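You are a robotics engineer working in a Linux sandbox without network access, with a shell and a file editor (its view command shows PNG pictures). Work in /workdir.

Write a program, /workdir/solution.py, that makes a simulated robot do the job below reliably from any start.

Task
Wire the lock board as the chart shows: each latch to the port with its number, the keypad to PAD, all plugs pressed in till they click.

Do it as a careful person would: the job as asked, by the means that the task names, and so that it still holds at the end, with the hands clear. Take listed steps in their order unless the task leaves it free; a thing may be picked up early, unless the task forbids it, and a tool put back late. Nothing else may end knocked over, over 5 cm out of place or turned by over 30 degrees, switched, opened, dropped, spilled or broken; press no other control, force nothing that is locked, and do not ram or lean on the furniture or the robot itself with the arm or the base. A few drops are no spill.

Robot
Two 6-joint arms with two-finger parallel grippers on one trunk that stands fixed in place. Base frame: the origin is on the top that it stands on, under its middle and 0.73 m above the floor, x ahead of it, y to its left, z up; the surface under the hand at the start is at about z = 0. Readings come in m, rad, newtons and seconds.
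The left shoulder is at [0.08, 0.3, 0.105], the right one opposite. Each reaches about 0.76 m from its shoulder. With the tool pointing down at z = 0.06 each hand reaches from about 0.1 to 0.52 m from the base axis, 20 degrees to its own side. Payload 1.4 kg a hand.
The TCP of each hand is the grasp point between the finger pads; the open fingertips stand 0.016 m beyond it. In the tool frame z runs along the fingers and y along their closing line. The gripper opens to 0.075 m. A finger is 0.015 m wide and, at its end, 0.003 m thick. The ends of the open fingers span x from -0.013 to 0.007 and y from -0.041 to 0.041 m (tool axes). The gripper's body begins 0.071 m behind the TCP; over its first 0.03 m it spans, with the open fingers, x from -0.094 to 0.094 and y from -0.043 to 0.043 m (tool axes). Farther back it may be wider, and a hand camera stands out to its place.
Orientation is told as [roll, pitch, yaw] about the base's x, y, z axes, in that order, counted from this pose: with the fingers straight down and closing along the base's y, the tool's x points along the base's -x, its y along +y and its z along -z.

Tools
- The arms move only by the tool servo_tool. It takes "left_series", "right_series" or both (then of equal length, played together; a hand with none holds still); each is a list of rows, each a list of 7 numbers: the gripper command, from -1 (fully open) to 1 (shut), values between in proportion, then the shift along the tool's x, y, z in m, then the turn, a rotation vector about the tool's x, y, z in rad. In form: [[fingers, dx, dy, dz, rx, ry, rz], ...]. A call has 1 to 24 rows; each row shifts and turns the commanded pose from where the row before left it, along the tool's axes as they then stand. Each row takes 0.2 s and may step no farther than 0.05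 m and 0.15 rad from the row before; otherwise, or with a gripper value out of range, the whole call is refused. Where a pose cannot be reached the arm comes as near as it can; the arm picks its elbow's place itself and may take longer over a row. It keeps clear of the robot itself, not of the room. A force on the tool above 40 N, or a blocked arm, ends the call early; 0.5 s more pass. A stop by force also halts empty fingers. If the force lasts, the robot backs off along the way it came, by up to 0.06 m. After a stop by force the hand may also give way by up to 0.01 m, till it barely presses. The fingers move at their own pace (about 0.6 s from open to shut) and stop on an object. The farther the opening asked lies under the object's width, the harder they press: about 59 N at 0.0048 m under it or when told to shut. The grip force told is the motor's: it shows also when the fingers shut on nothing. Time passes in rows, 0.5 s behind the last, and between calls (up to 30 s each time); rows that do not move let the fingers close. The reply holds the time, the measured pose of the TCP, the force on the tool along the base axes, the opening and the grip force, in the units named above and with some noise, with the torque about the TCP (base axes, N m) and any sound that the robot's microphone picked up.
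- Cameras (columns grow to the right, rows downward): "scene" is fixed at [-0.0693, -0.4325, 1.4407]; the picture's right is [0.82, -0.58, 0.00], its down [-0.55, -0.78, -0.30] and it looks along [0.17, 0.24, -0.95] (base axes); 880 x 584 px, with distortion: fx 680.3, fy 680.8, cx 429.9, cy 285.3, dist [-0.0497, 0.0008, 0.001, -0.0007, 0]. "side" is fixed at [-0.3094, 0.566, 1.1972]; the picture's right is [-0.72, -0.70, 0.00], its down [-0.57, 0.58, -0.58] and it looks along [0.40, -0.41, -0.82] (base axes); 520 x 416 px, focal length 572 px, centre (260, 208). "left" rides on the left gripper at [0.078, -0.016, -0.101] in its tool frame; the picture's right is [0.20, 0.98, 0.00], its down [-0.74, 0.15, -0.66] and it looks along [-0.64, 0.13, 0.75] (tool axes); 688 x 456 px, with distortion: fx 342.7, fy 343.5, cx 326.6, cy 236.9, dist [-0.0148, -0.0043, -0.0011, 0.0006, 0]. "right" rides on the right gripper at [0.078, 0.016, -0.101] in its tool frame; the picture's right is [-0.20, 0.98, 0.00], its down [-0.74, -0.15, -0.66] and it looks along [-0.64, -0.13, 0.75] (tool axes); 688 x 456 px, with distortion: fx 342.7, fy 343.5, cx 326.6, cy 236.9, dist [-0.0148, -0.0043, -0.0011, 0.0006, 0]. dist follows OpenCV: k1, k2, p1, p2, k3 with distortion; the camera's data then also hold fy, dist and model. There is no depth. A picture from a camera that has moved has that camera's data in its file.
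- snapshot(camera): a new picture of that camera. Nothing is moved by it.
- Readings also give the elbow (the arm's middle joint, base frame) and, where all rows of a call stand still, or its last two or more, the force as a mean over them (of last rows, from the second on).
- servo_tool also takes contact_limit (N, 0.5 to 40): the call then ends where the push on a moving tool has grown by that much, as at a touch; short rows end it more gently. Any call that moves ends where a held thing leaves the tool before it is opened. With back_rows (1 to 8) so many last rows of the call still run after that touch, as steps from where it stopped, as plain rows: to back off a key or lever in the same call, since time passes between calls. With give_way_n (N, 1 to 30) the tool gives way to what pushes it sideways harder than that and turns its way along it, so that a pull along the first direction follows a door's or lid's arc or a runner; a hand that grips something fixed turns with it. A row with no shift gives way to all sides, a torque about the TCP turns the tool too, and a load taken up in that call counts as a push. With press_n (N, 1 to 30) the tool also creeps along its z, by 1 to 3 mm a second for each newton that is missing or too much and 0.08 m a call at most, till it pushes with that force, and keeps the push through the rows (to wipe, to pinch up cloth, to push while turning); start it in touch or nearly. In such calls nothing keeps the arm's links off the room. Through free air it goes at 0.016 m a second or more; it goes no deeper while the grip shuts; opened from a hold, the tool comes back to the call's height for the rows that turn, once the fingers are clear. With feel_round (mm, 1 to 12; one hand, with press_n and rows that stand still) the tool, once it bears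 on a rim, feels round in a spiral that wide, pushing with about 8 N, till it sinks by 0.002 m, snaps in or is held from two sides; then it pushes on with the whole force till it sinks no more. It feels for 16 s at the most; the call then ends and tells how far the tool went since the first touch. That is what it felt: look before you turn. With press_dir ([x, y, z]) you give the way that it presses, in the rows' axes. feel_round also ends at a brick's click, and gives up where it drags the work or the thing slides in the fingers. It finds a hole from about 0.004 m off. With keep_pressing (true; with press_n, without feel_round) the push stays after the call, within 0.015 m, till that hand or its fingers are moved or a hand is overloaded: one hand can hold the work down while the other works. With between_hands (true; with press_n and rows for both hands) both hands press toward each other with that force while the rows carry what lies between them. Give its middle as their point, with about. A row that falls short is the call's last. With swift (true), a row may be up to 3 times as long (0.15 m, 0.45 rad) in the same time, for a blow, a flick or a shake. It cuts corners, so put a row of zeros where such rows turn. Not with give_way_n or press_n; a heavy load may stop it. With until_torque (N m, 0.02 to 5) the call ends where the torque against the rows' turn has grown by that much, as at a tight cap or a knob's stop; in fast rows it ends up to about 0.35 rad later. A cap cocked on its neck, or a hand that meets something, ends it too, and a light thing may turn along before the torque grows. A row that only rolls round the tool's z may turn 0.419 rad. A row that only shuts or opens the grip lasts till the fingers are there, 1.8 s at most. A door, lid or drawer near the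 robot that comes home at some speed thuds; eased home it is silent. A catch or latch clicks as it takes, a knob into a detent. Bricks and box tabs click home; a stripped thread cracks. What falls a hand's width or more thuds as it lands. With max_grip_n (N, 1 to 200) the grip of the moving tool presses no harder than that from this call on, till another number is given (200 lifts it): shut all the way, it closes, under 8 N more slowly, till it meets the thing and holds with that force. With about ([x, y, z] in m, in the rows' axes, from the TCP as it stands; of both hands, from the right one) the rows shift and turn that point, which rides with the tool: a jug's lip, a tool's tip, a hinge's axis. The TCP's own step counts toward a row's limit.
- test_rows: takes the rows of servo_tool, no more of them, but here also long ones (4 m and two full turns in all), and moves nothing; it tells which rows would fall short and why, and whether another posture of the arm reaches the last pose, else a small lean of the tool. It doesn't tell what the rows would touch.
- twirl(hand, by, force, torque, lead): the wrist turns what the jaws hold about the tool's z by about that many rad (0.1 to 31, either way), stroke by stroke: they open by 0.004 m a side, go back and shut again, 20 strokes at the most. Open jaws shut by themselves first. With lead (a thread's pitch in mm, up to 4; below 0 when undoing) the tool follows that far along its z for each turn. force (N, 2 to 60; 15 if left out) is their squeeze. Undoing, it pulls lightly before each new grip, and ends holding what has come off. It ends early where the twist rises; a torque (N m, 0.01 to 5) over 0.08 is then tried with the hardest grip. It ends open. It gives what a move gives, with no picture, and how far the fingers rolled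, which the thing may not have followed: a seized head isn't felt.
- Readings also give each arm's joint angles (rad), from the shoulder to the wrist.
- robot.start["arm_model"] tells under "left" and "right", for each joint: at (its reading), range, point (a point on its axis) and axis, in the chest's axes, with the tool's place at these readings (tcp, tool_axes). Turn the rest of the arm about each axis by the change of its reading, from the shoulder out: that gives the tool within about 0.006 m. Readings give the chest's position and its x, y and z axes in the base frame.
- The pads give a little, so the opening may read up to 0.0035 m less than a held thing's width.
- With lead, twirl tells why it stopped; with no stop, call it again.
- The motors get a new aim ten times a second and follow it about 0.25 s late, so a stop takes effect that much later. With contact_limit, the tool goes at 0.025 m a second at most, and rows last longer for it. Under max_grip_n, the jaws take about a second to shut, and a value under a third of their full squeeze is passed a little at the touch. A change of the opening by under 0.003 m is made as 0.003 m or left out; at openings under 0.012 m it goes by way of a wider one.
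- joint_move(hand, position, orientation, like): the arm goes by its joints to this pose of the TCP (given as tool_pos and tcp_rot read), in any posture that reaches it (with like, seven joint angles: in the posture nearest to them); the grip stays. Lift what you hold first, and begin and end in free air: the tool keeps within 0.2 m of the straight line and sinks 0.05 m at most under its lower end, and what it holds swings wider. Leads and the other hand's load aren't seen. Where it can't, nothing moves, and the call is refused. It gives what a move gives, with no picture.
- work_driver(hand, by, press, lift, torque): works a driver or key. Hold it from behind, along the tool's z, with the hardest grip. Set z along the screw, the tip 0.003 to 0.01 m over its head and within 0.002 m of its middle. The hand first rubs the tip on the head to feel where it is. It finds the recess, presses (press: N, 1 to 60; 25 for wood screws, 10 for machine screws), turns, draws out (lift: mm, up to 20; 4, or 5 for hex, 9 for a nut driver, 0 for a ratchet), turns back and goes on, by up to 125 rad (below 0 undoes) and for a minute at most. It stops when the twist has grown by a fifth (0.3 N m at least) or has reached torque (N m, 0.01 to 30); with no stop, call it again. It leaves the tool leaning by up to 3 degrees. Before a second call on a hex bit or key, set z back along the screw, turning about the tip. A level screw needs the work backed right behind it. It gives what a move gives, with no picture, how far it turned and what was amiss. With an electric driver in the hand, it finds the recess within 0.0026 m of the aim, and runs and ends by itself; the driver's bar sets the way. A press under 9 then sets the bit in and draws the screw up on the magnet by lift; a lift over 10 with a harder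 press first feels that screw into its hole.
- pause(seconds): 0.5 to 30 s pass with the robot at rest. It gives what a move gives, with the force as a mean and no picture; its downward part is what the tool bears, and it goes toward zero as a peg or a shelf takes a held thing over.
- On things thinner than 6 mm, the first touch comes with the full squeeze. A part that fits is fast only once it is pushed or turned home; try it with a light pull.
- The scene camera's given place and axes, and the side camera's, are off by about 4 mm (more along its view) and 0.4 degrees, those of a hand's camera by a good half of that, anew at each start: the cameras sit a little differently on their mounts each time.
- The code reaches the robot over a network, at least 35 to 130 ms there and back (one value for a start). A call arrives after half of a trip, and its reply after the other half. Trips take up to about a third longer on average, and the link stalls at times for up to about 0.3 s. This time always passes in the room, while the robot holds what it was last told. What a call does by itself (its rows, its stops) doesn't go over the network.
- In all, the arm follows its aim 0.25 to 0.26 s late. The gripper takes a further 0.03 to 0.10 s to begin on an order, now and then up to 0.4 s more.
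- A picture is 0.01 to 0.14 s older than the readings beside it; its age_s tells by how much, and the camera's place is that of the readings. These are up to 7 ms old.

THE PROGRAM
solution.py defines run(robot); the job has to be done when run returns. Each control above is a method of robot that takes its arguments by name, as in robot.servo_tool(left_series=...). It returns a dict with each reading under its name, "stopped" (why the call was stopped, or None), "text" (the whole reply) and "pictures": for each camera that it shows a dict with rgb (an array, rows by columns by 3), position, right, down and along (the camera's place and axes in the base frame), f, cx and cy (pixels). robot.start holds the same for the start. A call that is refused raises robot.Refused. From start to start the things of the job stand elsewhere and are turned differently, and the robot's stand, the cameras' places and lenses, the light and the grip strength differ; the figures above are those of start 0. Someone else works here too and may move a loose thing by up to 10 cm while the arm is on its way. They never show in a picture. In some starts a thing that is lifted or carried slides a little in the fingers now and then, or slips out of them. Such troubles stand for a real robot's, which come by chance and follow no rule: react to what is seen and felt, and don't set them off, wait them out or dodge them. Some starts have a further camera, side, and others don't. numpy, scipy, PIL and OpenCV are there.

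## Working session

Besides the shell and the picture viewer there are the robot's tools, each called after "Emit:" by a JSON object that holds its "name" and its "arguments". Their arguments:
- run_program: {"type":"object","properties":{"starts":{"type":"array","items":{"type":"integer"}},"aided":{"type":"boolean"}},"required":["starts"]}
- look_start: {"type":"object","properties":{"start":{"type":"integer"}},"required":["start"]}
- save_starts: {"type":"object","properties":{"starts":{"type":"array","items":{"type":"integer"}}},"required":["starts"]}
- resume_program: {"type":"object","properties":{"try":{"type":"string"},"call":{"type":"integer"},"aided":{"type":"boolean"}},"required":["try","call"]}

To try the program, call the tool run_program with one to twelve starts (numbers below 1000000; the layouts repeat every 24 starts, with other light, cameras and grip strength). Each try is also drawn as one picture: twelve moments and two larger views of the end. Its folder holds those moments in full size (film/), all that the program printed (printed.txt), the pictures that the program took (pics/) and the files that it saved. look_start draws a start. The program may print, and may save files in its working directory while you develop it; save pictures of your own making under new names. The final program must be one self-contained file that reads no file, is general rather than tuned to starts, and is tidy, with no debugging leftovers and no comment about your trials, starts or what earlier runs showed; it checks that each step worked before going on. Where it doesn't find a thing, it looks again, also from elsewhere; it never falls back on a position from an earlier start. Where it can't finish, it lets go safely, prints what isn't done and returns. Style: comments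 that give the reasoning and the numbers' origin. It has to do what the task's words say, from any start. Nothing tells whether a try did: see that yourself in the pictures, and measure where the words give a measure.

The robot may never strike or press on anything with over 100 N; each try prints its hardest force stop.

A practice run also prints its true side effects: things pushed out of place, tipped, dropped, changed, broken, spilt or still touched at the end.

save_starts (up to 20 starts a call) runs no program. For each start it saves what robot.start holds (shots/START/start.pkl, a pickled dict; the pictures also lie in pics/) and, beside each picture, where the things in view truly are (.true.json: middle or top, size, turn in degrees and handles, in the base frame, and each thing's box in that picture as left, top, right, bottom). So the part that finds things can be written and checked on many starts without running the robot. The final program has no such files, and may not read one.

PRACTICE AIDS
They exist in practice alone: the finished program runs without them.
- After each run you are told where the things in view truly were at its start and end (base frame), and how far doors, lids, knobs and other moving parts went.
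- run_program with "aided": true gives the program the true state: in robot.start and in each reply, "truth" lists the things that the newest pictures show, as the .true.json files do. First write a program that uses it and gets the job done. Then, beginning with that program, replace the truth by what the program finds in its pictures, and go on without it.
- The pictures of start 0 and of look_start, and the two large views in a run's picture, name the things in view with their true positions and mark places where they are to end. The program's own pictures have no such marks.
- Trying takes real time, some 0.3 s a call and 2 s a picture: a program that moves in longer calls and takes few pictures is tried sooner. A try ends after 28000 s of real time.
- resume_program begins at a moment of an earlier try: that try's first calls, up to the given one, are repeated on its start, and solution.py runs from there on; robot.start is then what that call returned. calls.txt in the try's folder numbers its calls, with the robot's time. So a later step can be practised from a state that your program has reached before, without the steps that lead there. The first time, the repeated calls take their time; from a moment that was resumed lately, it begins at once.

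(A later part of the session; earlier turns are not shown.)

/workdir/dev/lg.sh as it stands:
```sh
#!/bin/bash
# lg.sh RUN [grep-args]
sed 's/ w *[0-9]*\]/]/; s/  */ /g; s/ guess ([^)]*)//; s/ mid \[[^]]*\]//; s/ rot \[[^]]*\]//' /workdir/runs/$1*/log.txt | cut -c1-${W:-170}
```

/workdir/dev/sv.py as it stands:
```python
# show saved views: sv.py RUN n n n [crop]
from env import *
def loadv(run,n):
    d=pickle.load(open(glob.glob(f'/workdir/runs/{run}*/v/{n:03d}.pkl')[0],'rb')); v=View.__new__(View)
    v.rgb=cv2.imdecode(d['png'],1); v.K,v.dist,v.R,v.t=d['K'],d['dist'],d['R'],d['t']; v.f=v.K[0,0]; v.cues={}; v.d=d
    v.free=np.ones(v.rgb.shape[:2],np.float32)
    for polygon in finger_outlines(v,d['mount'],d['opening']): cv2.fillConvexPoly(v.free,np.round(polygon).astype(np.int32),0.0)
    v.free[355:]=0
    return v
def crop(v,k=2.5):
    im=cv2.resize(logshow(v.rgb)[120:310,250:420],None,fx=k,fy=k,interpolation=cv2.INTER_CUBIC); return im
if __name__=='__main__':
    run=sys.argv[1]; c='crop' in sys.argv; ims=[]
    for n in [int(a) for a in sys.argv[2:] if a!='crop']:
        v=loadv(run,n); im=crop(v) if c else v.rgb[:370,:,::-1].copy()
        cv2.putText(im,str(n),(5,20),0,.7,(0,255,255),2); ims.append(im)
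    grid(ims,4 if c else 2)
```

```bash
cd /workdir; sed -i 's#/workdir/runs/$1\*/log.txt#/workdir/runs/$1/log.txt#' dev/lg.sh; sed -i "s#runs/{run}\*/v#runs/{run}/v#" dev/sv.py; W=165 dev/lg.sh 027_start1 | head -125 | grep -v "cp$"
```

```text
[ 0 0.0] plate score 0.39
[ 3 5.9] plate score 0.42
[ 3 5.9] plate [414.1 247.3 18. ] 0.0 chart (np.float64(-135.0), np.float64(315.0)) spots 28 mounts [array([ 76.9, -15.5, -99.9]), array([ 77.2, 15.6, -102.5])]
[ 3 5.9] === CONNECT blue keypad None
[ 5 10.2] v1 right [-107.5 -178.7 178.5] f-115 t-32 r-1 marks 28 d[ 3.5 1. -1.6] 
[ 7 15.8] v2 right [-205.7 -400.1 133.3] f120 t15 r-1 marks 0 d[0. 0. 0.] 
[ 7 15.8] plugs (0.1s) b[-289.8 -441.8 7.5] hd177 tl90 y0.0 q0.93; b[-287.3 -394.1 5.9] hd177 tl90 y0.0 q0.91
[ 7 15.8] best of 2: 10.6 b[-287.3 -394.1 5.9] hd177 tl90 y0.0 q0.91 right [-281.8 -394.3 15.3] f177 t15 r-1
[ 9 21.1] v3 right [-268.6 -393.9 67.2] f177 t15 r-1 marks 0 d[0. 0. 0.] 
[ 9 21.1] track b[-286.8 -392.5 7.2] hd177 tl90 y0.0 q0.91 
[ 9 21.1] grasp 6.9 [-281.3 -392.5 16.6] f177 t15 r-2 (x2.9 y0.0 z10.5 a75) 0.032
[ 11 22.5] v4 right [-278.3 -391. 35.1] f177 t15 r-2 marks 0 d[0. 0. 0.] 
[ 11 22.5] track b[-286.9 -391.4 6.8] hd177 tl90 y0.0 q0.94 
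[ 11 22.5] grasp 6.9 [-281.4 -391.3 16.2] f177 t15 r-2 (x2.9 y0.0 z10.5 a75) 0.032
[ 13 24.7] !! servo_tool heard None stopped stopped in row 1 (right hand): the force on the tool passed its limit at 40 N (the readings are from after the stop); the
[ 14 25.5] RECOVER <run_path>.Setback: the right arm was stopped: stopped in row 1 (right hand): the force on the tool passed its limit at 40 N (the readings are fro
[ 16 28.2] === CONNECT blue keypad None
[ 16 28.2] best of 2: 12.2 b[-289.8 -441.8 7.5] hd177 tl90 y0.0 q0.93 right [-284.4 -442.2 17. ] f177 t15 r1
[ 18 31.5] v5 right [-271.7 -444.1 68.5] f177 t15 r0 marks 0 d[0. 0. 0.] 
[ 18 31.5] plugs (0.1s) b[-296.3 -428.5 6.6] hd-168 tl90 y0.0 q0.93; b[-291.4 -399.5 5. ] hd166 tl90 y0.0 q0.88
[ 18 31.5] track b[-296.3 -428.5 6.6] hd-168 tl90 y0.0 q0.93 
[ 18 31.5] grasp 9.2 [-290.9 -427.1 15.9] f-168 t15 r-2 (x2.9 y0.0 z10.5 a75) 0.032
[ 20 33.1] v6 right [-279.6 -424.6 68.6] f-168 t16 r-2 marks 0 d[0. 0. 0.] 
[ 20 33.1] track b[-294.6 -428.3 6.4] hd-167 tl90 y0.0 q0.94 
[ 20 33.1] grasp 8.5 [-289.3 -426.8 15.8] f-167 t15 r-2 (x2.9 y0.0 z10.5 a75) 0.032
[ 22 34.5] v7 right [-286.7 -426.5 33.3] f-167 t15 r-2 marks 0 d[0. 0. 0.] 
[ 22 34.5] track b[-295.5 -425.9 6.7] hd-168 tl90 y0.0 q0.85 
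[ 22 34.5] grasp 8.6 [-290.2 -424.6 16.1] f-168 t15 r-1 (x2.9 y0.0 z10.5 a75) 0.032
[ 27 38.8] v8 right [-276.9 -422.2 68.1] f-168 t15 r-1 marks 0 d[0. 0. 0.] 
[ 27 38.8] held (x-1.2 y0.0 z8.7 a76) q0.84 open 14.0/54.2 tip [-302.3 -427.7 59.7] 
[ 27 38.8] TURN (x-1.2 y0.0 z8.7 a76) -> 25 at [-112. -132. 18.] way [ 0. -1. 0.] tilts [-24. -20.]
[ 29 43.4] v9 right [-107.3 -109.1 61.9] f-90 t-24 r-0 marks 23 d[ 4.2 -1.5 -1.6] 
[ 29 43.4] held (x-1.4 y-0.1 z9.1 a74) q0.93 open 13.9/53.9 tip [-107.2 -123.1 38.1] 
[ 34 49.4] bear [ 0. -4. 0.] aim [-112. -136.7 14.7] got [-111.7 -137.8 10.1] F [4.2 8.9 0.1]
[ 35 49.4] v10 right [-114.6 -121.5 33.1] f-89 t-23 r1 marks 23 d[-3.1 1.8 -0.6] 
[ 35 49.4] held (x-3.8 y-0.1 z10.8 a62) q0.93 open 14.8/5.5 tip [-114.8 -129.2 5. ] 
[ 36 51.3] bear [ 0. -4.8 0. ] aim [-112. -137.6 11.3] got [-113.4 -137.5 6.3] F [-1.4 2. -0.8]
[ 37 51.3] v11 right [-113. -128.1 34.8] f-90 t-22 r0 marks 19 d[0.3 1.1 0.7] 
[ 37 51.3] held (x-5.6 y-0.1 z10.8 a49) q0.93 open 14.8/5.0 tip [-113.2 -130.2 4.7] 
[ 38 53.3] bear [ 0. -5.6 0. ] aim [-112. -137.9 8.9] got [-112.4 -138.9 5.2] F [-1.8 0.5 -1. ]
[ 39 53.3] v12 right [-111.8 -135.7 35.6] f-90 t-21 r1 marks 24 d[0.3 0.4 0.3] 
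[ 39 53.3] held (x-6.6 y0.6 z9.4 a30) q0.74 open 14.8/4.9 tip [-112.8 -130.2 4.5] 
[ 41 56.0] INSERT keypad (x-6.6 y0.6 z9.4 a30) facing 270
[ 43 57.1] v13 right [-148.7 -110. 75.9] f-90 t-29 r-0 marks 25 d[-0.5 -1.7 -1.4] 
[ 43 57.1] held (x-9.1 y0.2 z11.5 a34) q0.92 open 13.9/54.1 tip [-148.8 -98.4 45.5] 
[ 44 60.4] land [-151.2 -97.5 17.8] F [ 0.5 -1.9 6.6]
[ 45 60.4] v14 right [-148. -112.8 48.1] f-90 t-34 r0 marks 19 d[ 3. -1.4 0.8] TIP [-148.2 -98.8 18.7]
[ 45 60.4] held (x-9.2 y0.2 z11.5 a33) q0.88 open 13.9/54.3 tip [-148.3 -98.1 18.7] 
[ 45 60.4] GAUGED (x-10.5 y-0.0 z13.1 a33) tip [-148. -96.2 18. ]
[ 46 63.9] land [-165.2 -97.2 18.4] F [ 0.7 -2. 8.8]
[ 47 63.9] v15 right [-165.3 -113.6 48.4] f-90 t-33 r0 marks 20 d[-0.2 -0.3 -0.3] TIP [-165.4 -97.6 18. ]
[ 48 67.2] land [-163.2 -96.5 17.8] F [-1.2 -2.9 5.6]
[ 49 67.2] v16 right [-163.1 -112. 48.6] f-90 t-32 r-0 marks 19 d[0.4 0.2 0.3] TIP [-162.8 -96.2 18.1]
[ 50 70.3] land [-165.1 -91.9 16.9] F [ 0.8 -3. 5.9]
[ 51 70.3] v17 right [-165.2 -108.1 47. ] f-90 t-33 r-0 marks 18 d[ 0.1 0.1 -0.1] TIP [-165. -91.8 16.8]
[ 52 73.5] land [-169.4 -99.4 18.2] F [-0.9 -1.4 7.8]
[ 53 73.5] v18 right [-169. -115.2 48.9] f-90 t-32 r0 marks 19 d[ 0.3 -0.4 -0.1] TIP [-169.2 -99.8 18.2]
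[ 54 76.8] land [-164. -91. 17.8] F [1.6 1.1 8.5]
[ 55 76.8] v19 right [-164.3 -107.7 47.5] f-90 t-34 r-0 marks 19 d[-0.2 -0.3 -0.4] TIP [-164.2 -91.3 17.4]
[ 56 80.0] land [-167.8 -100.6 17.5] F [-2.3 -4.1 6.2]
[ 57 80.0] v20 right [-167.4 -116.1 49. ] f-90 t-31 r0 marks 21 d[ 0.4 -0.2 0.7] TIP [-167.3 -100.8 18.2]
[ 58 83.1] land [-167.5 -95.2 18.6] F [0.1 0.1 8.7]
[ 59 83.1] v21 right [-167.3 -111.3 48.7] f-90 t-33 r0 marks 19 d[-0. -0. -0.3] TIP [-167.5 -95.3 18.3]
[ 61 84.9] v22 right [-168.1 -112.7 60.9] f-90 t-32 r1 marks 23 d[-0.4 0.2 -1.9] 
[ 61 84.9] held (x-9.5 y0.1 z11.9 a32) q0.91 open 13.9/54.0 tip [-168.6 -98.5 30.7] 
[ 62 88.2] land [-179.4 -96.6 17.2] F [2.3 0.8 9.1]
[ 63 88.2] v23 right [-179. -111.1 48.6] f-90 t-32 r0 marks 20 d[ 0.2 -0.1 1.4] TIP [-179.3 -96.6 18.6]
[ 63 88.2] held (x-9.6 y0.1 z12.1 a32) q0.91 open 13.9/53.9 tip [-179.3 -96.2 18.5] 
[ 63 88.2] GAUGED (x-10.5 y-0.0 z13.3 a32) tip [-179.2 -94.7 18. ]
[ 64 91.5] land [-165.4 -97.7 18.1] F [1.3 1.5 7.9]
[ 65 91.5] v24 right [-165.9 -113.7 48.8] f-90 t-32 r-0 marks 22 d[-0.4 0. -0.1] TIP [-165.8 -97.7 18. ]
[ 66 94.9] land [-165.8 -97.5 17.6] F [-2.4 -5. 4.1]
[ 67 94.9] v25 right [-165. -113.6 48.8] f-90 t-32 r0 marks 21 d[ 0.7 -0.2 0.4] TIP [-165. -97.6 18. ]
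[ 68 98.0] land [-165.7 -93.3 15.5] F [0.7 0.3 5.1]
[ 69 98.0] v26 right [-165.4 -109.4 46.1] f-90 t-32 r-0 marks 19 d[ 0.5 0.1 -0.1] TIP [-165.2 -93.2 15.4]
[ 70 99.8] !! servo_tool heard snap stopped None
[ 70 99.8] bear [ -0. -0. -18.] aim [-165. -97. 9.] got [-163.2 -95.7 2.4] F [-1.2 -1.7 18.9]
[ 73 103.5] === CONNECT blue PAD keypad
[ 75 105.4] v27 right [-204.1 -202.7 151.9] f-90 t-15 r0 marks 27 d[-1.7 1.2 -1.4] 
[ 75 105.4] plugs (0.1s) b[-115.8 -227.1 12.5] hd-114 tl73 y0.0 q0.91
[ 77 108.2] v28 right [-244.6 -172.8 150.9] f-150 t-16 r0 marks 31 d[-0.8 0.6 -1.7] 
[ 77 108.2] plugs (0.1s) b[-112.6 -226.2 9.2] hd-129 tl89 y0.0 q0.86
[ 77 108.2] trace b[-112.6 -226.2 9.2] hd-129 tl89 y0.0 q0.86 steps 49 misfit 0.52 last [-103.1 -207.1 13.9] zmax 82
[ 77 108.2] best of 1: inf
[ 77 108.2] FETCH b[-112.6 -226.2 9.2] hd-129 tl89 y0.0 q0.86
[ 77 108.2] fetch plan left [-160. -250. 3.] inf 
[ 77 108.2] fetch plan right [-160. -250. 3.] inf 
[ 77 108.2] fetch plan left [-180. -250. 3.] inf 
[ 77 108.2] fetch plan right [-180. -250. 3.] inf 
[ 77 108.2] fetch plan left [-200. -250. 3.] inf 
[ 77 108.2] fetch plan right [-200. -250. 3.] inf 
[ 77 108.2] fetch plan left [-220. -250. 3.] inf 
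[ 77 108.2] fetch plan right [-220. -250. 3.] inf 
[ 77 108.2] fetch plan left [-220. -230. 3.] inf 
[ 77 108.2] fetch plan right [-220. -230. 3.] inf 
[ 77 108.2] fetch plan left [-240. -230. 3.] inf 
[ 77 108.2] fetch plan right [-240. -230. 3.] inf 
[ 77 108.2] fetch plan left [-240. -210. 3.] inf 
[ 77 108.2] fetch plan right [-240. -210. 3.] inf 
[ 77 108.2] fetch plan left [-240. -250. 3.] inf 
[ 77 108.2] fetch plan right [-240. -250. 3.] inf 
[ 77 108.2] fetch plan left [-240. -190. 3.] inf 
[ 77 108.2] fetch plan right [-240. -190. 3.] inf 
[ 77 108.2] fetch plan left [-260. -230. 3.] inf 
[ 77 108.2] fetch plan right [-260. -230. 3.] inf 
[ 77 108.2] fetch plan left [-160. -230. 3.] inf 
[ 77 108.2] fetch plan right [-160. -230. 3.] inf 
[ 77 108.2] fetch plan left [-260. -210. 3.] inf 
[ 77 108.2] fetch plan right [-260. -210. 3.] inf 
[ 77 108.2] RECOVER <run_path>.Setback: the lead's free end can't be reached
[ 78 114.1] === CONNECT blue PAD keypad
[ 80 118.0] v29 right [-140.5 -228.7 185.2] f120 t44 r0 marks 24 d[0.1 0.6 0.8] 
[ 80 118.0] plugs (0.1s) b[-115.7 -227.1 9.2] hd-113 tl89 y0.0 q0.83
[ 83 125.8] v30 left [-38.3 88.1 135.4] f-62 t29 r-3 marks 22 d[ 0.3 -4.9 -3.8] 
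[ 85 131.4] v31 left [-243.7 -129.7 157.1] f150 t-15 r-1 marks 34 d[ 0.1 -0.8 -1. ] 
[ 85 131.4] plugs (0.3s) b[-118.2 -224.7 14. ] hd-110 tl68 y0.0 q0.83
[ 85 131.4] trace b[-115.7 -227.1 9.2] hd-113 tl89 y0.0 q0.83 steps 50 misfit 0.48 last [-106.2 -209.7 14. ] zmax 79
[ 85 131.4] best of 1: 10.4 b[-115.7 -227.1 9.2] hd-113 tl89 y0.0 q0.83 left [-112.8 -220.4 18.2] f67 t-14 r0
[ 87 137.3] v32 left [-107.3 -208.9 74.5] f67 t-15 r-0 marks 8 d[ 0.4 -0.4 -0.4] 
[ 87 137.3] plugs (0.1s) b[-115.2 -226.7 11. ] hd67 tl108 y0.0 q0.91
[ 87 137.3] track b[-115.2 -226.7 11. ] hd67 tl108 y0.0 q0.91 
[ 87 137.3] grasp 10.5 [-117.2 -231.7 20.6] f67 t13 r-1 (x3.0 y0.0 z10.5 a95) 0.032
[ 89 139.7] v33 left [-121.2 -245.5 78.3] f67 t12 r-1 marks 5 d[ 0.5 -0.6 -1.6] 
[ 89 139.7] plugs (0.1s) b[-115.4 -226.7 11. ] hd-113 tl73 y0.0 q0.92
```

```bash
cd /workdir; sed -n 9,16p runs/027_start1/calls.txt; W=150 dev/lg.sh 027_start1 | awk '/^\[ 234 /{f=1} /^\[ 326 /{f=0} f' | grep -v "cp$\|bear\|land\|grasp" | head -125
```

```text
9 21.2 s snapshot
10 22.5 s servo_tool
11 22.6 s snapshot
12 23.8 s servo_tool
13 24.7 s servo_tool
14 25.5 s joint_move
15 26.7 s servo_tool
16 28.2 s servo_tool
[ 234 342.3] === CONNECT red port 4 latch 4
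[ 236 343.9] v83 left [-103.3 -142.1 154.2] f90 t-16 r-1 marks 11 d[-0.7 0. -0.5] 
[ 236 343.9] plugs (0.4s) r[-184.1 -244. 7.5] hd-173 tl90 y0.0 q0.94; r[ 6.9 -309.5 8.3] hd78 tl90 y0.0 q0.76; r[ 40.6 -291.4 20.7] hd-74 tl34 y0.6 q0
[ 239 351.7] v84 left [ -91. -148.4 159.9] f-90 t30 r1 marks 18 d[-0.9 1. -0.1] 
[ 239 351.7] plugs (0.9s) r[-183.8 -244.4 8.2] hd-172 tl90 y0.0 q0.92
[ 239 351.7] trace r[-183.8 -244.4 8.2] hd-172 tl90 y0.0 q0.92 steps 49 misfit 0.30 last [-160.2 -241.3 6. ] zmax 86
[ 239 351.7] best of 1: 10.4 r[-183.8 -244.4 8.2] hd-172 tl90 y0.0 q0.92 left [-178.4 -243.4 17.6] f-172 t15 r-1
[ 241 359.5] v85 left [-163.1 -241.8 75.8] f-171 t15 r-2 marks 10 d[ 2.9 0.7 -1. ] 
[ 241 359.5] track r[-184.2 -244.5 5.1] hd-173 tl90 y0.0 q0.92 
[ 243 361.6] v86 left [-175.3 -244.3 33. ] f-173 t15 r-1 marks 10 d[ 1. 1. -0.4] 
[ 243 361.6] track r[-184.2 -244.7 6.7] hd-172 tl90 y0.0 q0.85 
[ 248 366.1] v87 left [-164.9 -242. 67.1] f-172 t16 r-1 marks 10 d[-0. -0.6 -1.1] 
[ 248 366.1] held (x2.0 y-0.0 z7.3 a66) q0.73 open 13.9/54.1 tip [-190.3 -245.8 57.6] 
[ 248 366.1] TURN (x2.0 y-0.0 z7.3 a66) -> 25 at [-25. -70. 18.] way [0. 1. 0.] tilts [-20. -20.]
[ 250 370.6] v88 left [-28.6 -96.6 64.4] f90 t-21 r-1 marks 17 d[-0.6 -0.8 0.2] 
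[ 250 370.6] held (x0.1 y-0.0 z9.8 a75) q0.71 open 14.0/53.9 tip [-28.9 -82.2 42.4] 
[ 256 376.8] v89 left [-26.2 -82.8 30.4] f90 t-21 r-1 marks 18 d[ 0.9 -2.5 0.8] 
[ 256 376.8] held (x-1.2 y0.2 z10.8 a68) q0.66 open 14.8/5.0 tip [-26.5 -71.8 5.6] 
[ 258 378.9] v90 left [-26.1 -74.9 34.4] f90 t-21 r-1 marks 18 d[-0.3 -0.1 -0.1] 
[ 258 378.9] held (x-3.5 y0.0 z12.1 a52) q0.64 open 14.8/4.8 tip [-26.5 -71.3 5.5] 
[ 260 380.9] v91 left [-25.6 -67.6 38.1] f90 t-21 r-1 marks 19 d[ 0.2 -0.7 0.2] 
[ 260 380.9] held (x-7.7 y-0.2 z13.4 a38) q0.57 open 14.8/4.6 tip [-26.3 -73.1 7.3] 
[ 260 380.9] held (x-7.9 y-0.2 z13.7 a37) q0.57 open 14.8/4.6 tip [-26.3 -73.7 7. ] 
[ 262 383.0] v92 left [-24.5 -52.4 38.5] f91 t-20 r-1 marks 21 d[-0.7 0.3 0. ] 
[ 262 383.0] held (x-18.3 y-0.1 z16.3 a12) q0.72 open 14.8/4.7 tip [-24.4 -78.1 7.5] 
[ 263 385.0] !! servo_tool heard None stopped stopped in row 2 (left hand): the held thing left the tool; the commanded pose is now the measured one
[ 264 385.8] RECOVER <run_path>.Setback: the left arm was stopped: stopped in row 2 (left hand): the held thing left the tool; the commanded pose is n
[ 266 388.9] === CONNECT red port 4 latch 4
[ 268 390.6] v93 left [-102.2 -140.3 157.1] f90 t-15 r-0 marks 11 d[-0.6 0.4 0.2] 
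[ 268 390.6] plugs (1.8s) r[ 6.8 -309.1 8.4] hd77 tl90 y0.0 q0.79; r[ -32. -111.7 15. ] hd75 tl58 y0.0 q0.73
[ 271 399.8] v94 left [ -92.1 -145.5 157.1] f-90 t30 r0 marks 17 d[-0.8 1. -0.2] 
[ 271 399.8] plugs (0.0s) 
[ 271 399.8] trace None steps 48 misfit 0.47 last [ -32.2 -155.6 123.4] zmax 123
[ 273 404.8] v95 left [ -89.2 -174.7 179.3] f-180 t-31 r-1 marks 20 d[ 0. 0.4 -0.2] 
[ 273 404.8] plugs (0.3s) r[ 52.7 -320.8 8. ] hd79 tl90 y0.0 q0.93; r[ 7.3 -310.7 7.1] hd78 tl90 y0.0 q0.93; r[ -31. -111.5 13.8] hd79 tl62 y0.0 q0.93
[ 273 404.8] trace r[ -31. -111.5 13.8] hd79 tl62 y0.0 q0.93 steps 50 misfit 0.55 last [ -35.2 -129.2 25. ] zmax 90
[ 273 404.8] best of 1: 7.8 r[ -31. -111.5 13.8] hd79 tl62 y0.0 q0.93 left [ -32. -117. 23.7] f-102 t-7 r1
[ 275 410.9] v96 left [ -32.3 -124.5 81.6] f-102 t-7 r0 marks 17 d[0.2 0.5 0.4] 
[ 275 410.9] track r[ -32.1 -110.3 12.6] hd77 tl62 y0.0 q0.80 
[ 277 412.9] v97 left [ -34. -116.7 39.4] f-103 t-7 r1 marks 10 d[-0.3 0.3 0.4] 
[ 277 412.9] track r[ -32. -110.8 13.7] hd77 tl61 y0.0 q0.82 
[ 282 417.6] v98 left [ -32.7 -120.8 75.5] f-103 t-7 r1 marks 12 d[ 0.6 0.9 -0.4] 
[ 282 417.6] held (x-2.5 y0.1 z10.3 a-46) q0.77 open 14.1/53.9 tip [ -28.4 -100.1 52.3] 
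[ 282 417.6] TURN (x-2.5 y0.1 z10.3 a-46) -> -5 at [ 25. -70. 18.] way [0. 1. 0.] tilts [0. 0.]
[ 284 419.9] v99 left [ 24.5 -95.4 65.3] f-90 t0 r-0 marks 6 d[-0.5 0.3 0.8] 
[ 284 419.9] held (x-3.6 y0.0 z9.4 a-55) q0.79 open 14.1/53.8 tip [ 24.6 -74. 43.1] 
[ 288 424.7] v100 left [ 25.5 -83.8 31.2] f-89 t-1 r0 marks 3 d[ 0.6 -1.9 -0.5] 
[ 288 424.7] held (x0.4 y-0.2 z6.8 a-35) q0.94 open 14.8/5.0 tip [ 25.4 -71.3 6.5] 
[ 290 426.5] v101 left [ 25.2 -75.5 35.7] f-89 t1 r0 marks 0 d[0. 0. 0.] 
[ 290 426.5] held (x2.5 y-0.0 z6.4 a-16) q0.97 open 14.8/4.9 tip [ 25.1 -72.1 8.2] 
[ 292 428.3] v102 left [ 26. -68.8 37.2] f-90 t0 r0 marks 3 d[ 0.1 -0.5 0.5] 
[ 292 428.3] held (x3.9 y-0.1 z5.9 a-0) q0.87 open 14.8/4.7 tip [ 25.9 -72.8 9.2] 
[ 294 430.9] INSERT port 4 (x3.9 y-0.1 z5.9 a-0) facing 60
[ 297 439.4] v103 left [ 32.6 -24.2 80. ] f60 t0 r-0 marks 17 d[-0.1 0.1 0.6] 
[ 297 439.4] held (x4.1 y-0.2 z5.7 a0) q0.79 open 14.0/53.5 tip [ 34.5 -20.3 52.3] 
[ 299 442.7] v104 left [ 32.5 -25.7 46.9] f60 t0 r0 marks 9 d[0.4 0.8 0.8] TIP [ 34.5 -21.9 19.1]
[ 299 442.7] held (x4.2 y-0.2 z5.4 a-0) q0.87 open 14.0/53.7 tip [ 34.5 -22. 19.4] 
[ 299 442.7] GAUGED (x3.2 y-0.0 z6.9 a-0) tip [ 34.1 -22.9 18. ]
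[ 301 446.0] v105 left [ 40.1 -31.1 44.7] f60 t0 r0 marks 8 d[-0.1 0.4 0.2] TIP [ 41.7 -28.3 15.8]
[ 302 447.7] !! servo_tool heard snap stopped None
[ 305 451.4] === CONNECT red latch 6 None
[ 305 451.4] best of 2: 12.4 r[ 52.7 -320.8 8. ] hd79 tl90 y0.0 q0.93 right [ 51.9 -327.6 16.4] f91 t25 r6
[ 306 459.1] !! servo_tool heard pop, thud stopped stopped in row 8 (left hand): the force on the tool passed its limit at 40 N (the readings are from
[ 307 459.9] RECOVER <run_path>.Setback: the left arm was stopped: stopped in row 8 (left hand): the force on the tool passed its limit at 40 N (the r
[ 311 465.6] v106 left [-107.1 -78.5 160.3] f30 t15 r-0 marks 15 d[-1.2 -0.5 -0.5] 
[ 311 465.6] stands True [-165. -97. 31.] dz -1.4 q0.50
[ 311 465.6] stands True [-82. 0. 31.] dz -1.1 q0.78
[ 311 465.6] stands True [ 62. -150. 31.] dz -0.8 q0.60
[ 311 465.6] stands False [ 0. 28. 31.] dz 0.0 q0.00
[ 311 465.6] stands False [ -18. -150. 31.] dz 0.0 q0.00
[ 311 465.6] stands False [ 42. -28. 31.] dz 0.0 q0.00
[ 313 467.7] v107 left [ -6.9 -37. 152.7] f60 t30 r-0 marks 14 d[-0.4 -1.2 -0.1] 
[ 313 467.7] stands True [ 0. 28. 31.] dz -0.9 q0.74
[ 313 467.7] stands False [ -18. -150. 31.] dz 0.0 q0.00
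[ 313 467.7] stands False [ 42. -28. 31.] dz -1.7 q0.42
[ 315 470.0] v108 left [ -75.1 -129.4 182.3] f30 t45 r-0 marks 27 d[-0.2 0.4 -0.7] 
[ 315 470.0] stands False [ -18. -150. 31.] dz 0.0 q0.00
[ 315 470.0] stands False [ 42. -28. 31.] dz 3.8 q0.33
[ 317 472.4] v109 left [ -34.2 -153.1 160.8] f30 t15 r-0 marks 13 d[-1.4 -1. 0.2] 
[ 317 472.4] stands False [ -18. -150. 31.] dz 0.0 q0.00
[ 317 472.4] stands False [ 42. -28. 31.] dz 0.0 q0.00
[ 319 476.4] v110 left [ -47.3 -104.8 150.5] f120 t-15 r-0 marks 11 d[-0.2 -0.5 0.9] 
[ 319 476.4] stands False [ -18. -150. 31.] dz 0.0 q0.00
[ 319 476.4] stands False [ 42. -28. 31.] dz 2.2 q0.22
[ 321 478.4] v111 left [ -4.6 -6.1 149.3] f150 t-15 r-0 marks 14 d[ 0. -0.9 0.5] 
[ 321 478.4] stands False [ 42. -28. 31.] dz 2.1 q0.28
[ 323 482.5] v112 left [ 15. -65. 152.3] f60 t30 r-0 marks 14 d[ 0.4 -0. -0.6] 
[ 323 482.5] stands False [ 42. -28. 31.] dz -4.7 q0.37
```

```bash
cd /workdir; wc -l src/*.py dev/*.py | tail -50; cat src/10_base.py src/40_arm.py
```

```text
    24 dev/h5.py
    13 dev/h6.py
    17 dev/j1.py
     7 dev/j2.py
     6 dev/join.py
    25 dev/k1.py
     7 dev/k2.py
    15 dev/kin.py
    83 dev/lib0.py
    18 dev/lint.py
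    12 dev/mk.py
    13 dev/mont.py
    20 dev/mont2.py
    14 dev/o1.py
     3 dev/o2.py
    17 dev/o3.py
     8 dev/o4.py
    12 dev/o5.py
    14 dev/o6.py
    12 dev/o7.py
   176 dev/old_30_plug.py
    15 dev/orth.py
    26 dev/orth2.py
    21 dev/orth3.py
    33 dev/p1.py
    30 dev/p2.py
    81 dev/plate0.py
    72 dev/plug0.py
     1 dev/redfirst.py
    52 dev/sfm.py
     8 dev/stack.py
    17 dev/sv.py
    12 dev/t1.py
    18 dev/t2.py
    13 dev/t3.py
    21 dev/t4.py
     6 dev/t5.py
    44 dev/x1.py
    28 dev/x10.py
    37 dev/x2.py
    30 dev/x3.py
    28 dev/x4.py
    33 dev/x5.py
    36 dev/x6.py
    19 dev/x7.py
    41 dev/x8.py
    55 dev/x9.py
    59 dev/x_common.py
    12 dev/z.py
  4008 total
import contextlib
import copy
import itertools

import cv2
import numpy as np
from scipy.ndimage import map_coordinates
from scipy.spatial.distance import cdist
from scipy.spatial.transform import Rotation

# ---------------------------------------------------------------------------
# Rotations and the arms' kinematics
# ---------------------------------------------------------------------------

UP = np.array([0.0, 0.0, 1.0])
TOOL_DOWN = np.diag([-1.0, 1.0, -1.0])    # tool axes at roll = pitch = yaw = 0
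SIDE = {"left": 1, "right": -1}

# Joint ranges and link sizes are those of robot.start["arm_model"]; the third joint is a dummy.
# The elbow is straight at 0.24 rad, where the arm loses its hold on the tool, so it stays bent.
Q_LOW = np.array([-2.583, -1.536, -1.0, 0.4, -1.536, 0.035, -2.059])
Q_HIGH = np.array([3.019, 2.059, 1.0, 3.054, 1.536, 3.107, 2.059])
UPPER_ARM = 0.264
FOREARM = np.array([0.245, 0.0, 0.06])
WRIST_DROP = 0.074                        # from the wrist's pitch axis to its yaw axis
WRIST_TO_TCP = np.array([0.044, 0.0, 0.1663])


def rot_x(a):
    c, s = np.cos(a), np.sin(a)
    return np.array([[1, 0, 0], [0, c, -s], [0, s, c]])


def rot_y(a):
    c, s = np.cos(a), np.sin(a)
    return np.array([[c, 0, s], [0, 1, 0], [-s, 0, c]])


def rot_z(a):
    c, s = np.cos(a), np.sin(a)
    return np.array([[c, -s, 0], [s, c, 0], [0, 0, 1]])


def rot(vector):
    return cv2.Rodrigues(np.array(vector, float))[0]


def rot_vector(R):
    return Rotation.from_matrix(R).as_rotvec()


def norm(v):
    return float(np.linalg.norm(v))


def first(option):
    return option[0]


def heading(angle):
    return np.array([np.cos(angle), np.sin(angle), 0.0])


def tool_axes(facing, tilt=0.0):
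    """Fingers down, the camera's side of the hand toward the heading `facing`.

    A positive tilt swings the fingertips toward that heading and so raises the camera.
    """
    return rot_z(facing + np.pi) @ rot_y(tilt) @ TOOL_DOWN


def facing_of(R):
    return np.arctan2(R[0, 1], -R[1, 1])


def arm_base(hand):
    return np.array([0.06, 0.3 * SIDE[hand], 0.105])


def forward(hand, q):
    """TCP, tool axes and the joints' centres (shoulder, elbow, wrist pitch, wrist yaw)."""
    s = SIDE[hand]
    turn = rot_z(-s * q[0])
    fore = q[1] + q[3] - np.pi / 2
    wrist = turn @ rot_y(fore + q[4] - np.pi / 2)
    shoulder = arm_base(hand) + 0.02 * turn[:, 0]
    elbow = shoulder + turn @ rot_y(q[1])[:, 2] * UPPER_ARM
    pitch = elbow + turn @ rot_y(fore) @ FOREARM
    yaw = pitch - WRIST_DROP * wrist[:, 2]
    R = wrist @ rot_x(s * (q[5] - np.pi / 2)) @ rot_z(s * q[6]) @ TOOL_DOWN
    return yaw + R @ WRIST_TO_TCP, R, (shoulder, elbow, pitch, yaw)


def inverse(hand, p, R):
    """Joint angles (elbow up) for a pose, whatever their ranges; None if the arm is too short."""
    s = SIDE[hand]
    w = p - R @ WRIST_TO_TCP - arm_base(hand)
    azimuth = np.arctan2(w[1], w[0])
    M = rot_z(-azimuth) @ R @ TOOL_DOWN
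    pitch = np.arctan2(M[0, 2], M[2, 2])
    u = np.hypot(w[0], w[1]) + WRIST_DROP * np.sin(pitch) - 0.02
    v = w[2] + WRIST_DROP * np.cos(pitch)
    a, b, d = UPPER_ARM, norm(FOREARM), np.hypot(u, v)
    if not 0.05 < d < a + b - 0.001:
        return None
    q1 = np.arctan2(u, v) - np.arccos((a * a + d * d - b * b) / (2 * a * d))
    q3 = np.pi - np.arccos((a * a + b * b - d * d) / (2 * a * b)) + np.arctan2(FOREARM[2], FOREARM[0])
    return np.array([-s * azimuth, q1, 0.0, q3, pitch + np.pi - q1 - q3,
                     np.pi / 2 - s * np.arcsin(M[1, 2]), s * np.arctan2(M[1, 0], M[1, 1])])


def joint_margin(q):
    return -1.0 if q is None else float(np.minimum(q - Q_LOW, Q_HIGH - q).min())


def slope(function, x, step):
    """Jacobian by central differences; `step` is one number or one for each unknown."""
    step = np.broadcast_to(step, len(x))
    return np.array([(function(x + d) - function(x - d)) / (2 * h) for d, h in zip(np.diag(step), step)]).T


def robust_fit(misfit, x0, spread, scale, start=None, rounds=6):
    """Gauss-Newton fit of x, a priori x0 +- spread, in which misfits beyond `scale` fade out."""
    x = np.array(x0 if start is None else start, float)
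    spread = np.asarray(spread, float)
    for _ in range(rounds):
        e, J = misfit(x), slope(misfit, x, spread * 0.02) * spread
        w = 1 / (scale ** 2 + e ** 2)
        x += spread * np.linalg.solve(J.T @ (J * w[:, None]) + np.eye(len(x)), -J.T @ (w * e) - (x - x0) / spread)
    return x


# ---------------------------------------------------------------------------
# An arm that learns where it truly is
# ---------------------------------------------------------------------------

# How far each joint trails its command while it moves (rad), and how stiff it is (N m / rad);
# both fitted to the joints' readings against their commands.
FRICTION = np.array([0.0045, 0.012, 0.0, 0.007, 0.010, 0.008, 0.008])
STIFFNESS = np.array([80, 80, np.inf, 80, 20, 20, 20])
# The unknowns between readings and truth, with their spread: six joint offsets, the give of
# shoulder and elbow with reach, the plate's place, and a small rest (shift, turn) that holds
# only near the pose where it was seen.
ERROR_SPREAD = np.array([0.03, 0.02, 0.02, 0.04, 0.04, 0.05, 0.03, 0.03, 0.012, 0.012, 0.001,
                         0.001, 0.001, 0.001, 0.005, 0.005, 0.005])
LOCAL = slice(11, 17)
FULL_OPENING = 0.075


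class Setback(Exception):
    """A step did not work out; the job goes on from what is then seen."""


class Arm:
    def __init__(self, robot, hand):
        self.robot, self.hand = robot, hand
        self.mount = camera_mount(hand)
        self.error, self.cov = np.zeros(len(ERROR_SPREAD)), np.diag(ERROR_SPREAD ** 2)
        self.grip = -1.0
        self.heard = ""
        self.q = None
        self.read(robot.start)
        self.command = self.q                   # the joint angles last commanded
        picture = robot.start["pictures"][hand]
        place = measure_mount(View(picture), self.mount, self.opening)
        if place is not None:
            self.mount = self.mount[0], place
        self.open_view = self.masked(picture)   # what the open fingers leave free of the picture

    # -- where the hand is

    def read(self, reply):
        h = self.hand
        R = Rotation.from_euler("xyz", reply[h + "_tcp_rot"]).as_matrix() @ TOOL_DOWN
        # The pose is read more finely than the joints.
        q = inverse(h, np.array(reply[h + "_tool_pos"]), R)
        coarse = np.array(reply[h + "_joint angles"])
        q = q if q is not None and np.abs(q - coarse).max() < 0.02 else coarse
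        if self.q is not None:
            kept = np.ones(len(self.error))
            kept[LOCAL] = np.exp(-norm(q - self.q) / 0.6)
            self.error *= kept
            self.cov = self.cov * np.outer(kept, kept) + np.diag((1 - kept ** 2) * ERROR_SPREAD ** 2)
        self.q = q
        self.opening, self.squeeze = reply[h + "_grip_width"], reply[h + "_grasp_force"]
        self.heard += str(reply.get("heard", ""))
        self.reply = reply
        return reply

    def true_pose(self, q, error=None):
        error = self.error if error is None else error
        _, _, (shoulder, elbow, _, wrist) = forward(self.hand, q)
        offset = np.array([*error[:2], 0.0, *error[2:6]])
        offset[1] += error[6] * (np.hypot(*(wrist - shoulder)[:2]) - 0.3)
        offset[3] += error[7] * (np.hypot(*(wrist - elbow)[:2]) - 0.25)
        p, R, _ = forward(self.hand, q + offset)
        return p + error[8:11] + error[11:14], rot(error[14:17]) @ R

    @property
    def pose(self):
        return self.true_pose(self.q)

    def at(self, point):
        """Where a point that rides with the tool is."""
        p, R = self.pose
        return p + R @ point

    def joints_for(self, p, R, rounds=3):
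        """The readings at which the tool truly has this pose; None if the arm is too short."""
        aim_p, aim_R = p, R
        for _ in range(rounds):
            q = inverse(self.hand, aim_p, aim_R)
            if q is None:
                return None
            got_p, got_R = self.true_pose(q)
            aim_p, aim_R = aim_p + p - got_p, R @ got_R.T @ aim_R
        return inverse(self.hand, aim_p, aim_R)

    def camera_pose(self, error=None):
        p, R = self.true_pose(self.q, error)
        return R @ self.mount[0], p + R @ self.mount[1]

    def filtered(self, misfit, noise, loose):
        """The error and its covariance after a measurement; misfits beyond `loose` fade out."""
        x, prior = self.error.copy(), np.linalg.inv(self.cov)
        for scale in (8 * loose, 4 * loose, 2 * loose, loose, loose):
            e, J = misfit(x), slope(misfit, x, 1e-4)
            w = 1 / (noise ** 2 * (1 + (e / scale) ** 2) ** 2)
            information = prior + J.T @ (J * w[:, None])
            x -= np.linalg.solve(information, J.T @ (w * e) + prior @ (x - self.error))
        return x, np.linalg.inv(information)

    def picture(self):
        return self.masked(self.robot.snapshot(camera=self.hand)["pictures"][self.hand])

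    def masked(self, picture):
        view = View(picture).seen_from(self.camera_pose())
        for polygon in finger_outlines(view, self.mount, self.opening):
            cv2.fillConvexPoly(view.free, np.round(polygon).astype(np.int32), 0.0)
        view.free[355:] = 0                     # the gripper's rails fill the picture's foot
        return view

    def sight_plate(self, view, plate):
        """Correct the arm's error by the plate's landmarks; gives how many of them agree."""
        def centre(error):
            p, R = self.true_pose(self.q, error)
            return p + R[:, 2] * max(p[2], 0.0)

        if view.shows([plate.point(x, y) for x, y, _, _ in MARKS]).sum() < 3:
            return 0
        J = slope(centre, self.error, 1e-4)
        doubt = 1000 * np.sqrt(np.trace(J @ self.cov @ J.T))
        error, cov, agree = self.error, self.cov, 0
        if doubt > 8:
            seen, _ = search_plate([view], plate.origin, (0.07, 0.07), plate.yaw + np.radians(np.arange(-10, 11, 2)))
            points, pixels = seen.marks_in(view, 9.0)
            points = plate.point(*seen.local(points).T)
        else:
            points, pixels = plate.marks_in(view, 3 * doubt + 3)
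        for final in (False, True):
            if len(points) < 3:
                agree = 0
                break

            def misfit(x):
                return (view.project(points, self.camera_pose(x)) - pixels).ravel()

            error, cov = self.filtered(misfit, 0.3, 1.5)
            agree = int((np.linalg.norm(misfit(error).reshape(-1, 2), axis=1) < 1.2).sum())
            if not final:
                view.R, view.t = self.camera_pose(error)
                points, pixels = plate.marks_in(view, 2.4)
        if agree >= (3 if doubt <= 8 else 7):
            self.error, self.cov = error, cov
        else:
            agree = 0
        view.R, view.t = self.camera_pose()
        return agree

    # -- moving

    def send(self, joints, **options):
        """Command these joint angles in turn, in rows within the servo's limits."""
        rows = []
        last_p, last_R, _ = forward(self.hand, self.command)
        for q in np.clip(joints, Q_LOW + 0.002, Q_HIGH - 0.002):
            p, R, _ = forward(self.hand, q)
            turn = rot_vector(last_R.T @ R)
            n = int(max(norm(p - last_p) / 0.049, norm(turn) / 0.148)) + 1
            rows += [[float(v) for v in (self.grip, *(last_R @ rot(turn * k / n)).T @ (p - last_p) / n, *turn / n)]
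                     for k in range(n)]
            last_p, last_R, self.command = p, R, q
        for i in range(0, len(rows), 24):
            try:
                reply = self.robot.servo_tool(**{self.hand + "_series": rows[i:i + 24]}, **options)
                stopped = self.read(reply)["stopped"]
            except self.robot.Refused as why:
                stopped = why
            if stopped:
                self.rebase()
                raise Setback(f"the {self.hand} arm was stopped: {stopped}")

    def rebase(self):
        """Make the commanded pose known again, by a joint move to where the arm is."""
        self.command = np.clip(self.q, Q_LOW + 0.01, Q_HIGH - 0.01)
        p, R, _ = forward(self.hand, self.command)
        angles = Rotation.from_matrix(R @ TOOL_DOWN).as_euler("xyz")
        self.read(self.robot.joint_move(hand=self.hand, position=p.tolist(), orientation=angles.tolist(),
                                        like=self.command.tolist()))

    def open_to(self, width):
        """The fingers' opening from the next move on; 0 shuts them."""
        self.grip = 1 - 2 * width / FULL_OPENING

    def wait(self, rows=1, **options):
        self.send([self.command] * rows, **options)

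    def check_reach(self, joints):
        if min(map(joint_margin, joints)) < -0.05:
            raise Setback(f"the {self.hand} arm does not reach")

    def through(self, joints, **options):
        """Follow joint waypoints, each joint led by its friction so that it arrives."""
        self.check_reach(joints)
        commands, last, lead = [], self.q, np.clip(self.command - self.q, -2.5 * FRICTION, 2.5 * FRICTION)
        for q in joints:
            way, moving = np.sign(q - last), np.abs(q - last) > 0.0012
            # A joint that already pulls the right way keeps the lead that it has shown to need.
            lead = np.where(moving, way * np.where(way * lead > 0.7 * FRICTION, way * lead, FRICTION), lead)
            last = np.where(moving, q, last)
            commands.append(q + lead)
        self.send(commands, **options)

    def move(self, *poses, step=0.03, **options):
        """Go in straight lines through `poses`, by `step` in a row at most."""
        joints, (last_p, last_R) = [], self.pose
        for p, R in poses:
            turn = rot_vector(R @ last_R.T)
            n = int(max(norm(p - last_p) / step, norm(turn) / 0.125)) + 1
            joints += [self.joints_for(last_p + (p - last_p) * k / n, rot(turn * k / n) @ last_R)
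                       for k in range(1, n + 1)]
            last_p, last_R = p, R
        self.through(joints, **options)

    def settle(self, pose, point, tolerance, tries):
        """Nudge the joints until the tool's `point` is within the tolerance of its aim."""
        for _ in range(tries):
            if norm((pose[0] + pose[1] @ point - self.at(point)) * [1, 1, 0.6]) < tolerance:
                break
            self.move(pose)

    def spring(self, q, point, force):
        """How far beyond `q` the soft joints have to be commanded for `point` to push with `force`."""
        def place(q):
            p, R, _ = forward(self.hand, q)
            return p + R @ point

        return force @ slope(place, q, 1e-4) / STIFFNESS

    def bear(self, poses, point, force, rows=2):
        """Go through poses at which `point` pushes with `force`."""
        joints = [self.joints_for(*pose) for pose in poses]
        self.check_reach(joints)
        lead = self.spring(joints[-1], point, force) + FRICTION * np.tanh((joints[-1] - self.q) / 0.002)
        self.ramp([q + lead for q in joints], [rows] * len(joints))

    def ramp(self, stops, rows):
        self.send([q for a, b, n in zip([self.command, *stops], stops, rows) for q in np.linspace(a, b, n + 1)[1:]])

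    def land(self, q, descent, point):
        """Lift `point` and stand it down with 3.5 N about where the joint angles `q` put it.

        `descent` is the joints' way for the last 14 mm down. Every joint comes from the same side
        each time, from beyond its play of 0.01 rad, so the point misses by the same each time.
        """
        way = np.where(descent < 0, -1, 1) * (FRICTION > 0)
        lead, run_up = way * FRICTION, way * np.maximum(np.abs(descent), 0.015)
        over = q - 0.3 * descent + lead
        self.ramp([self.q - 0.7 * descent - lead, q - run_up - lead, over, over, q + 0.2 * descent + lead,
                   q + 0.2 * descent + lead + self.spring(q, point, -3.5 * UP)], [2, 2, 3, 1, 2, 1])
```

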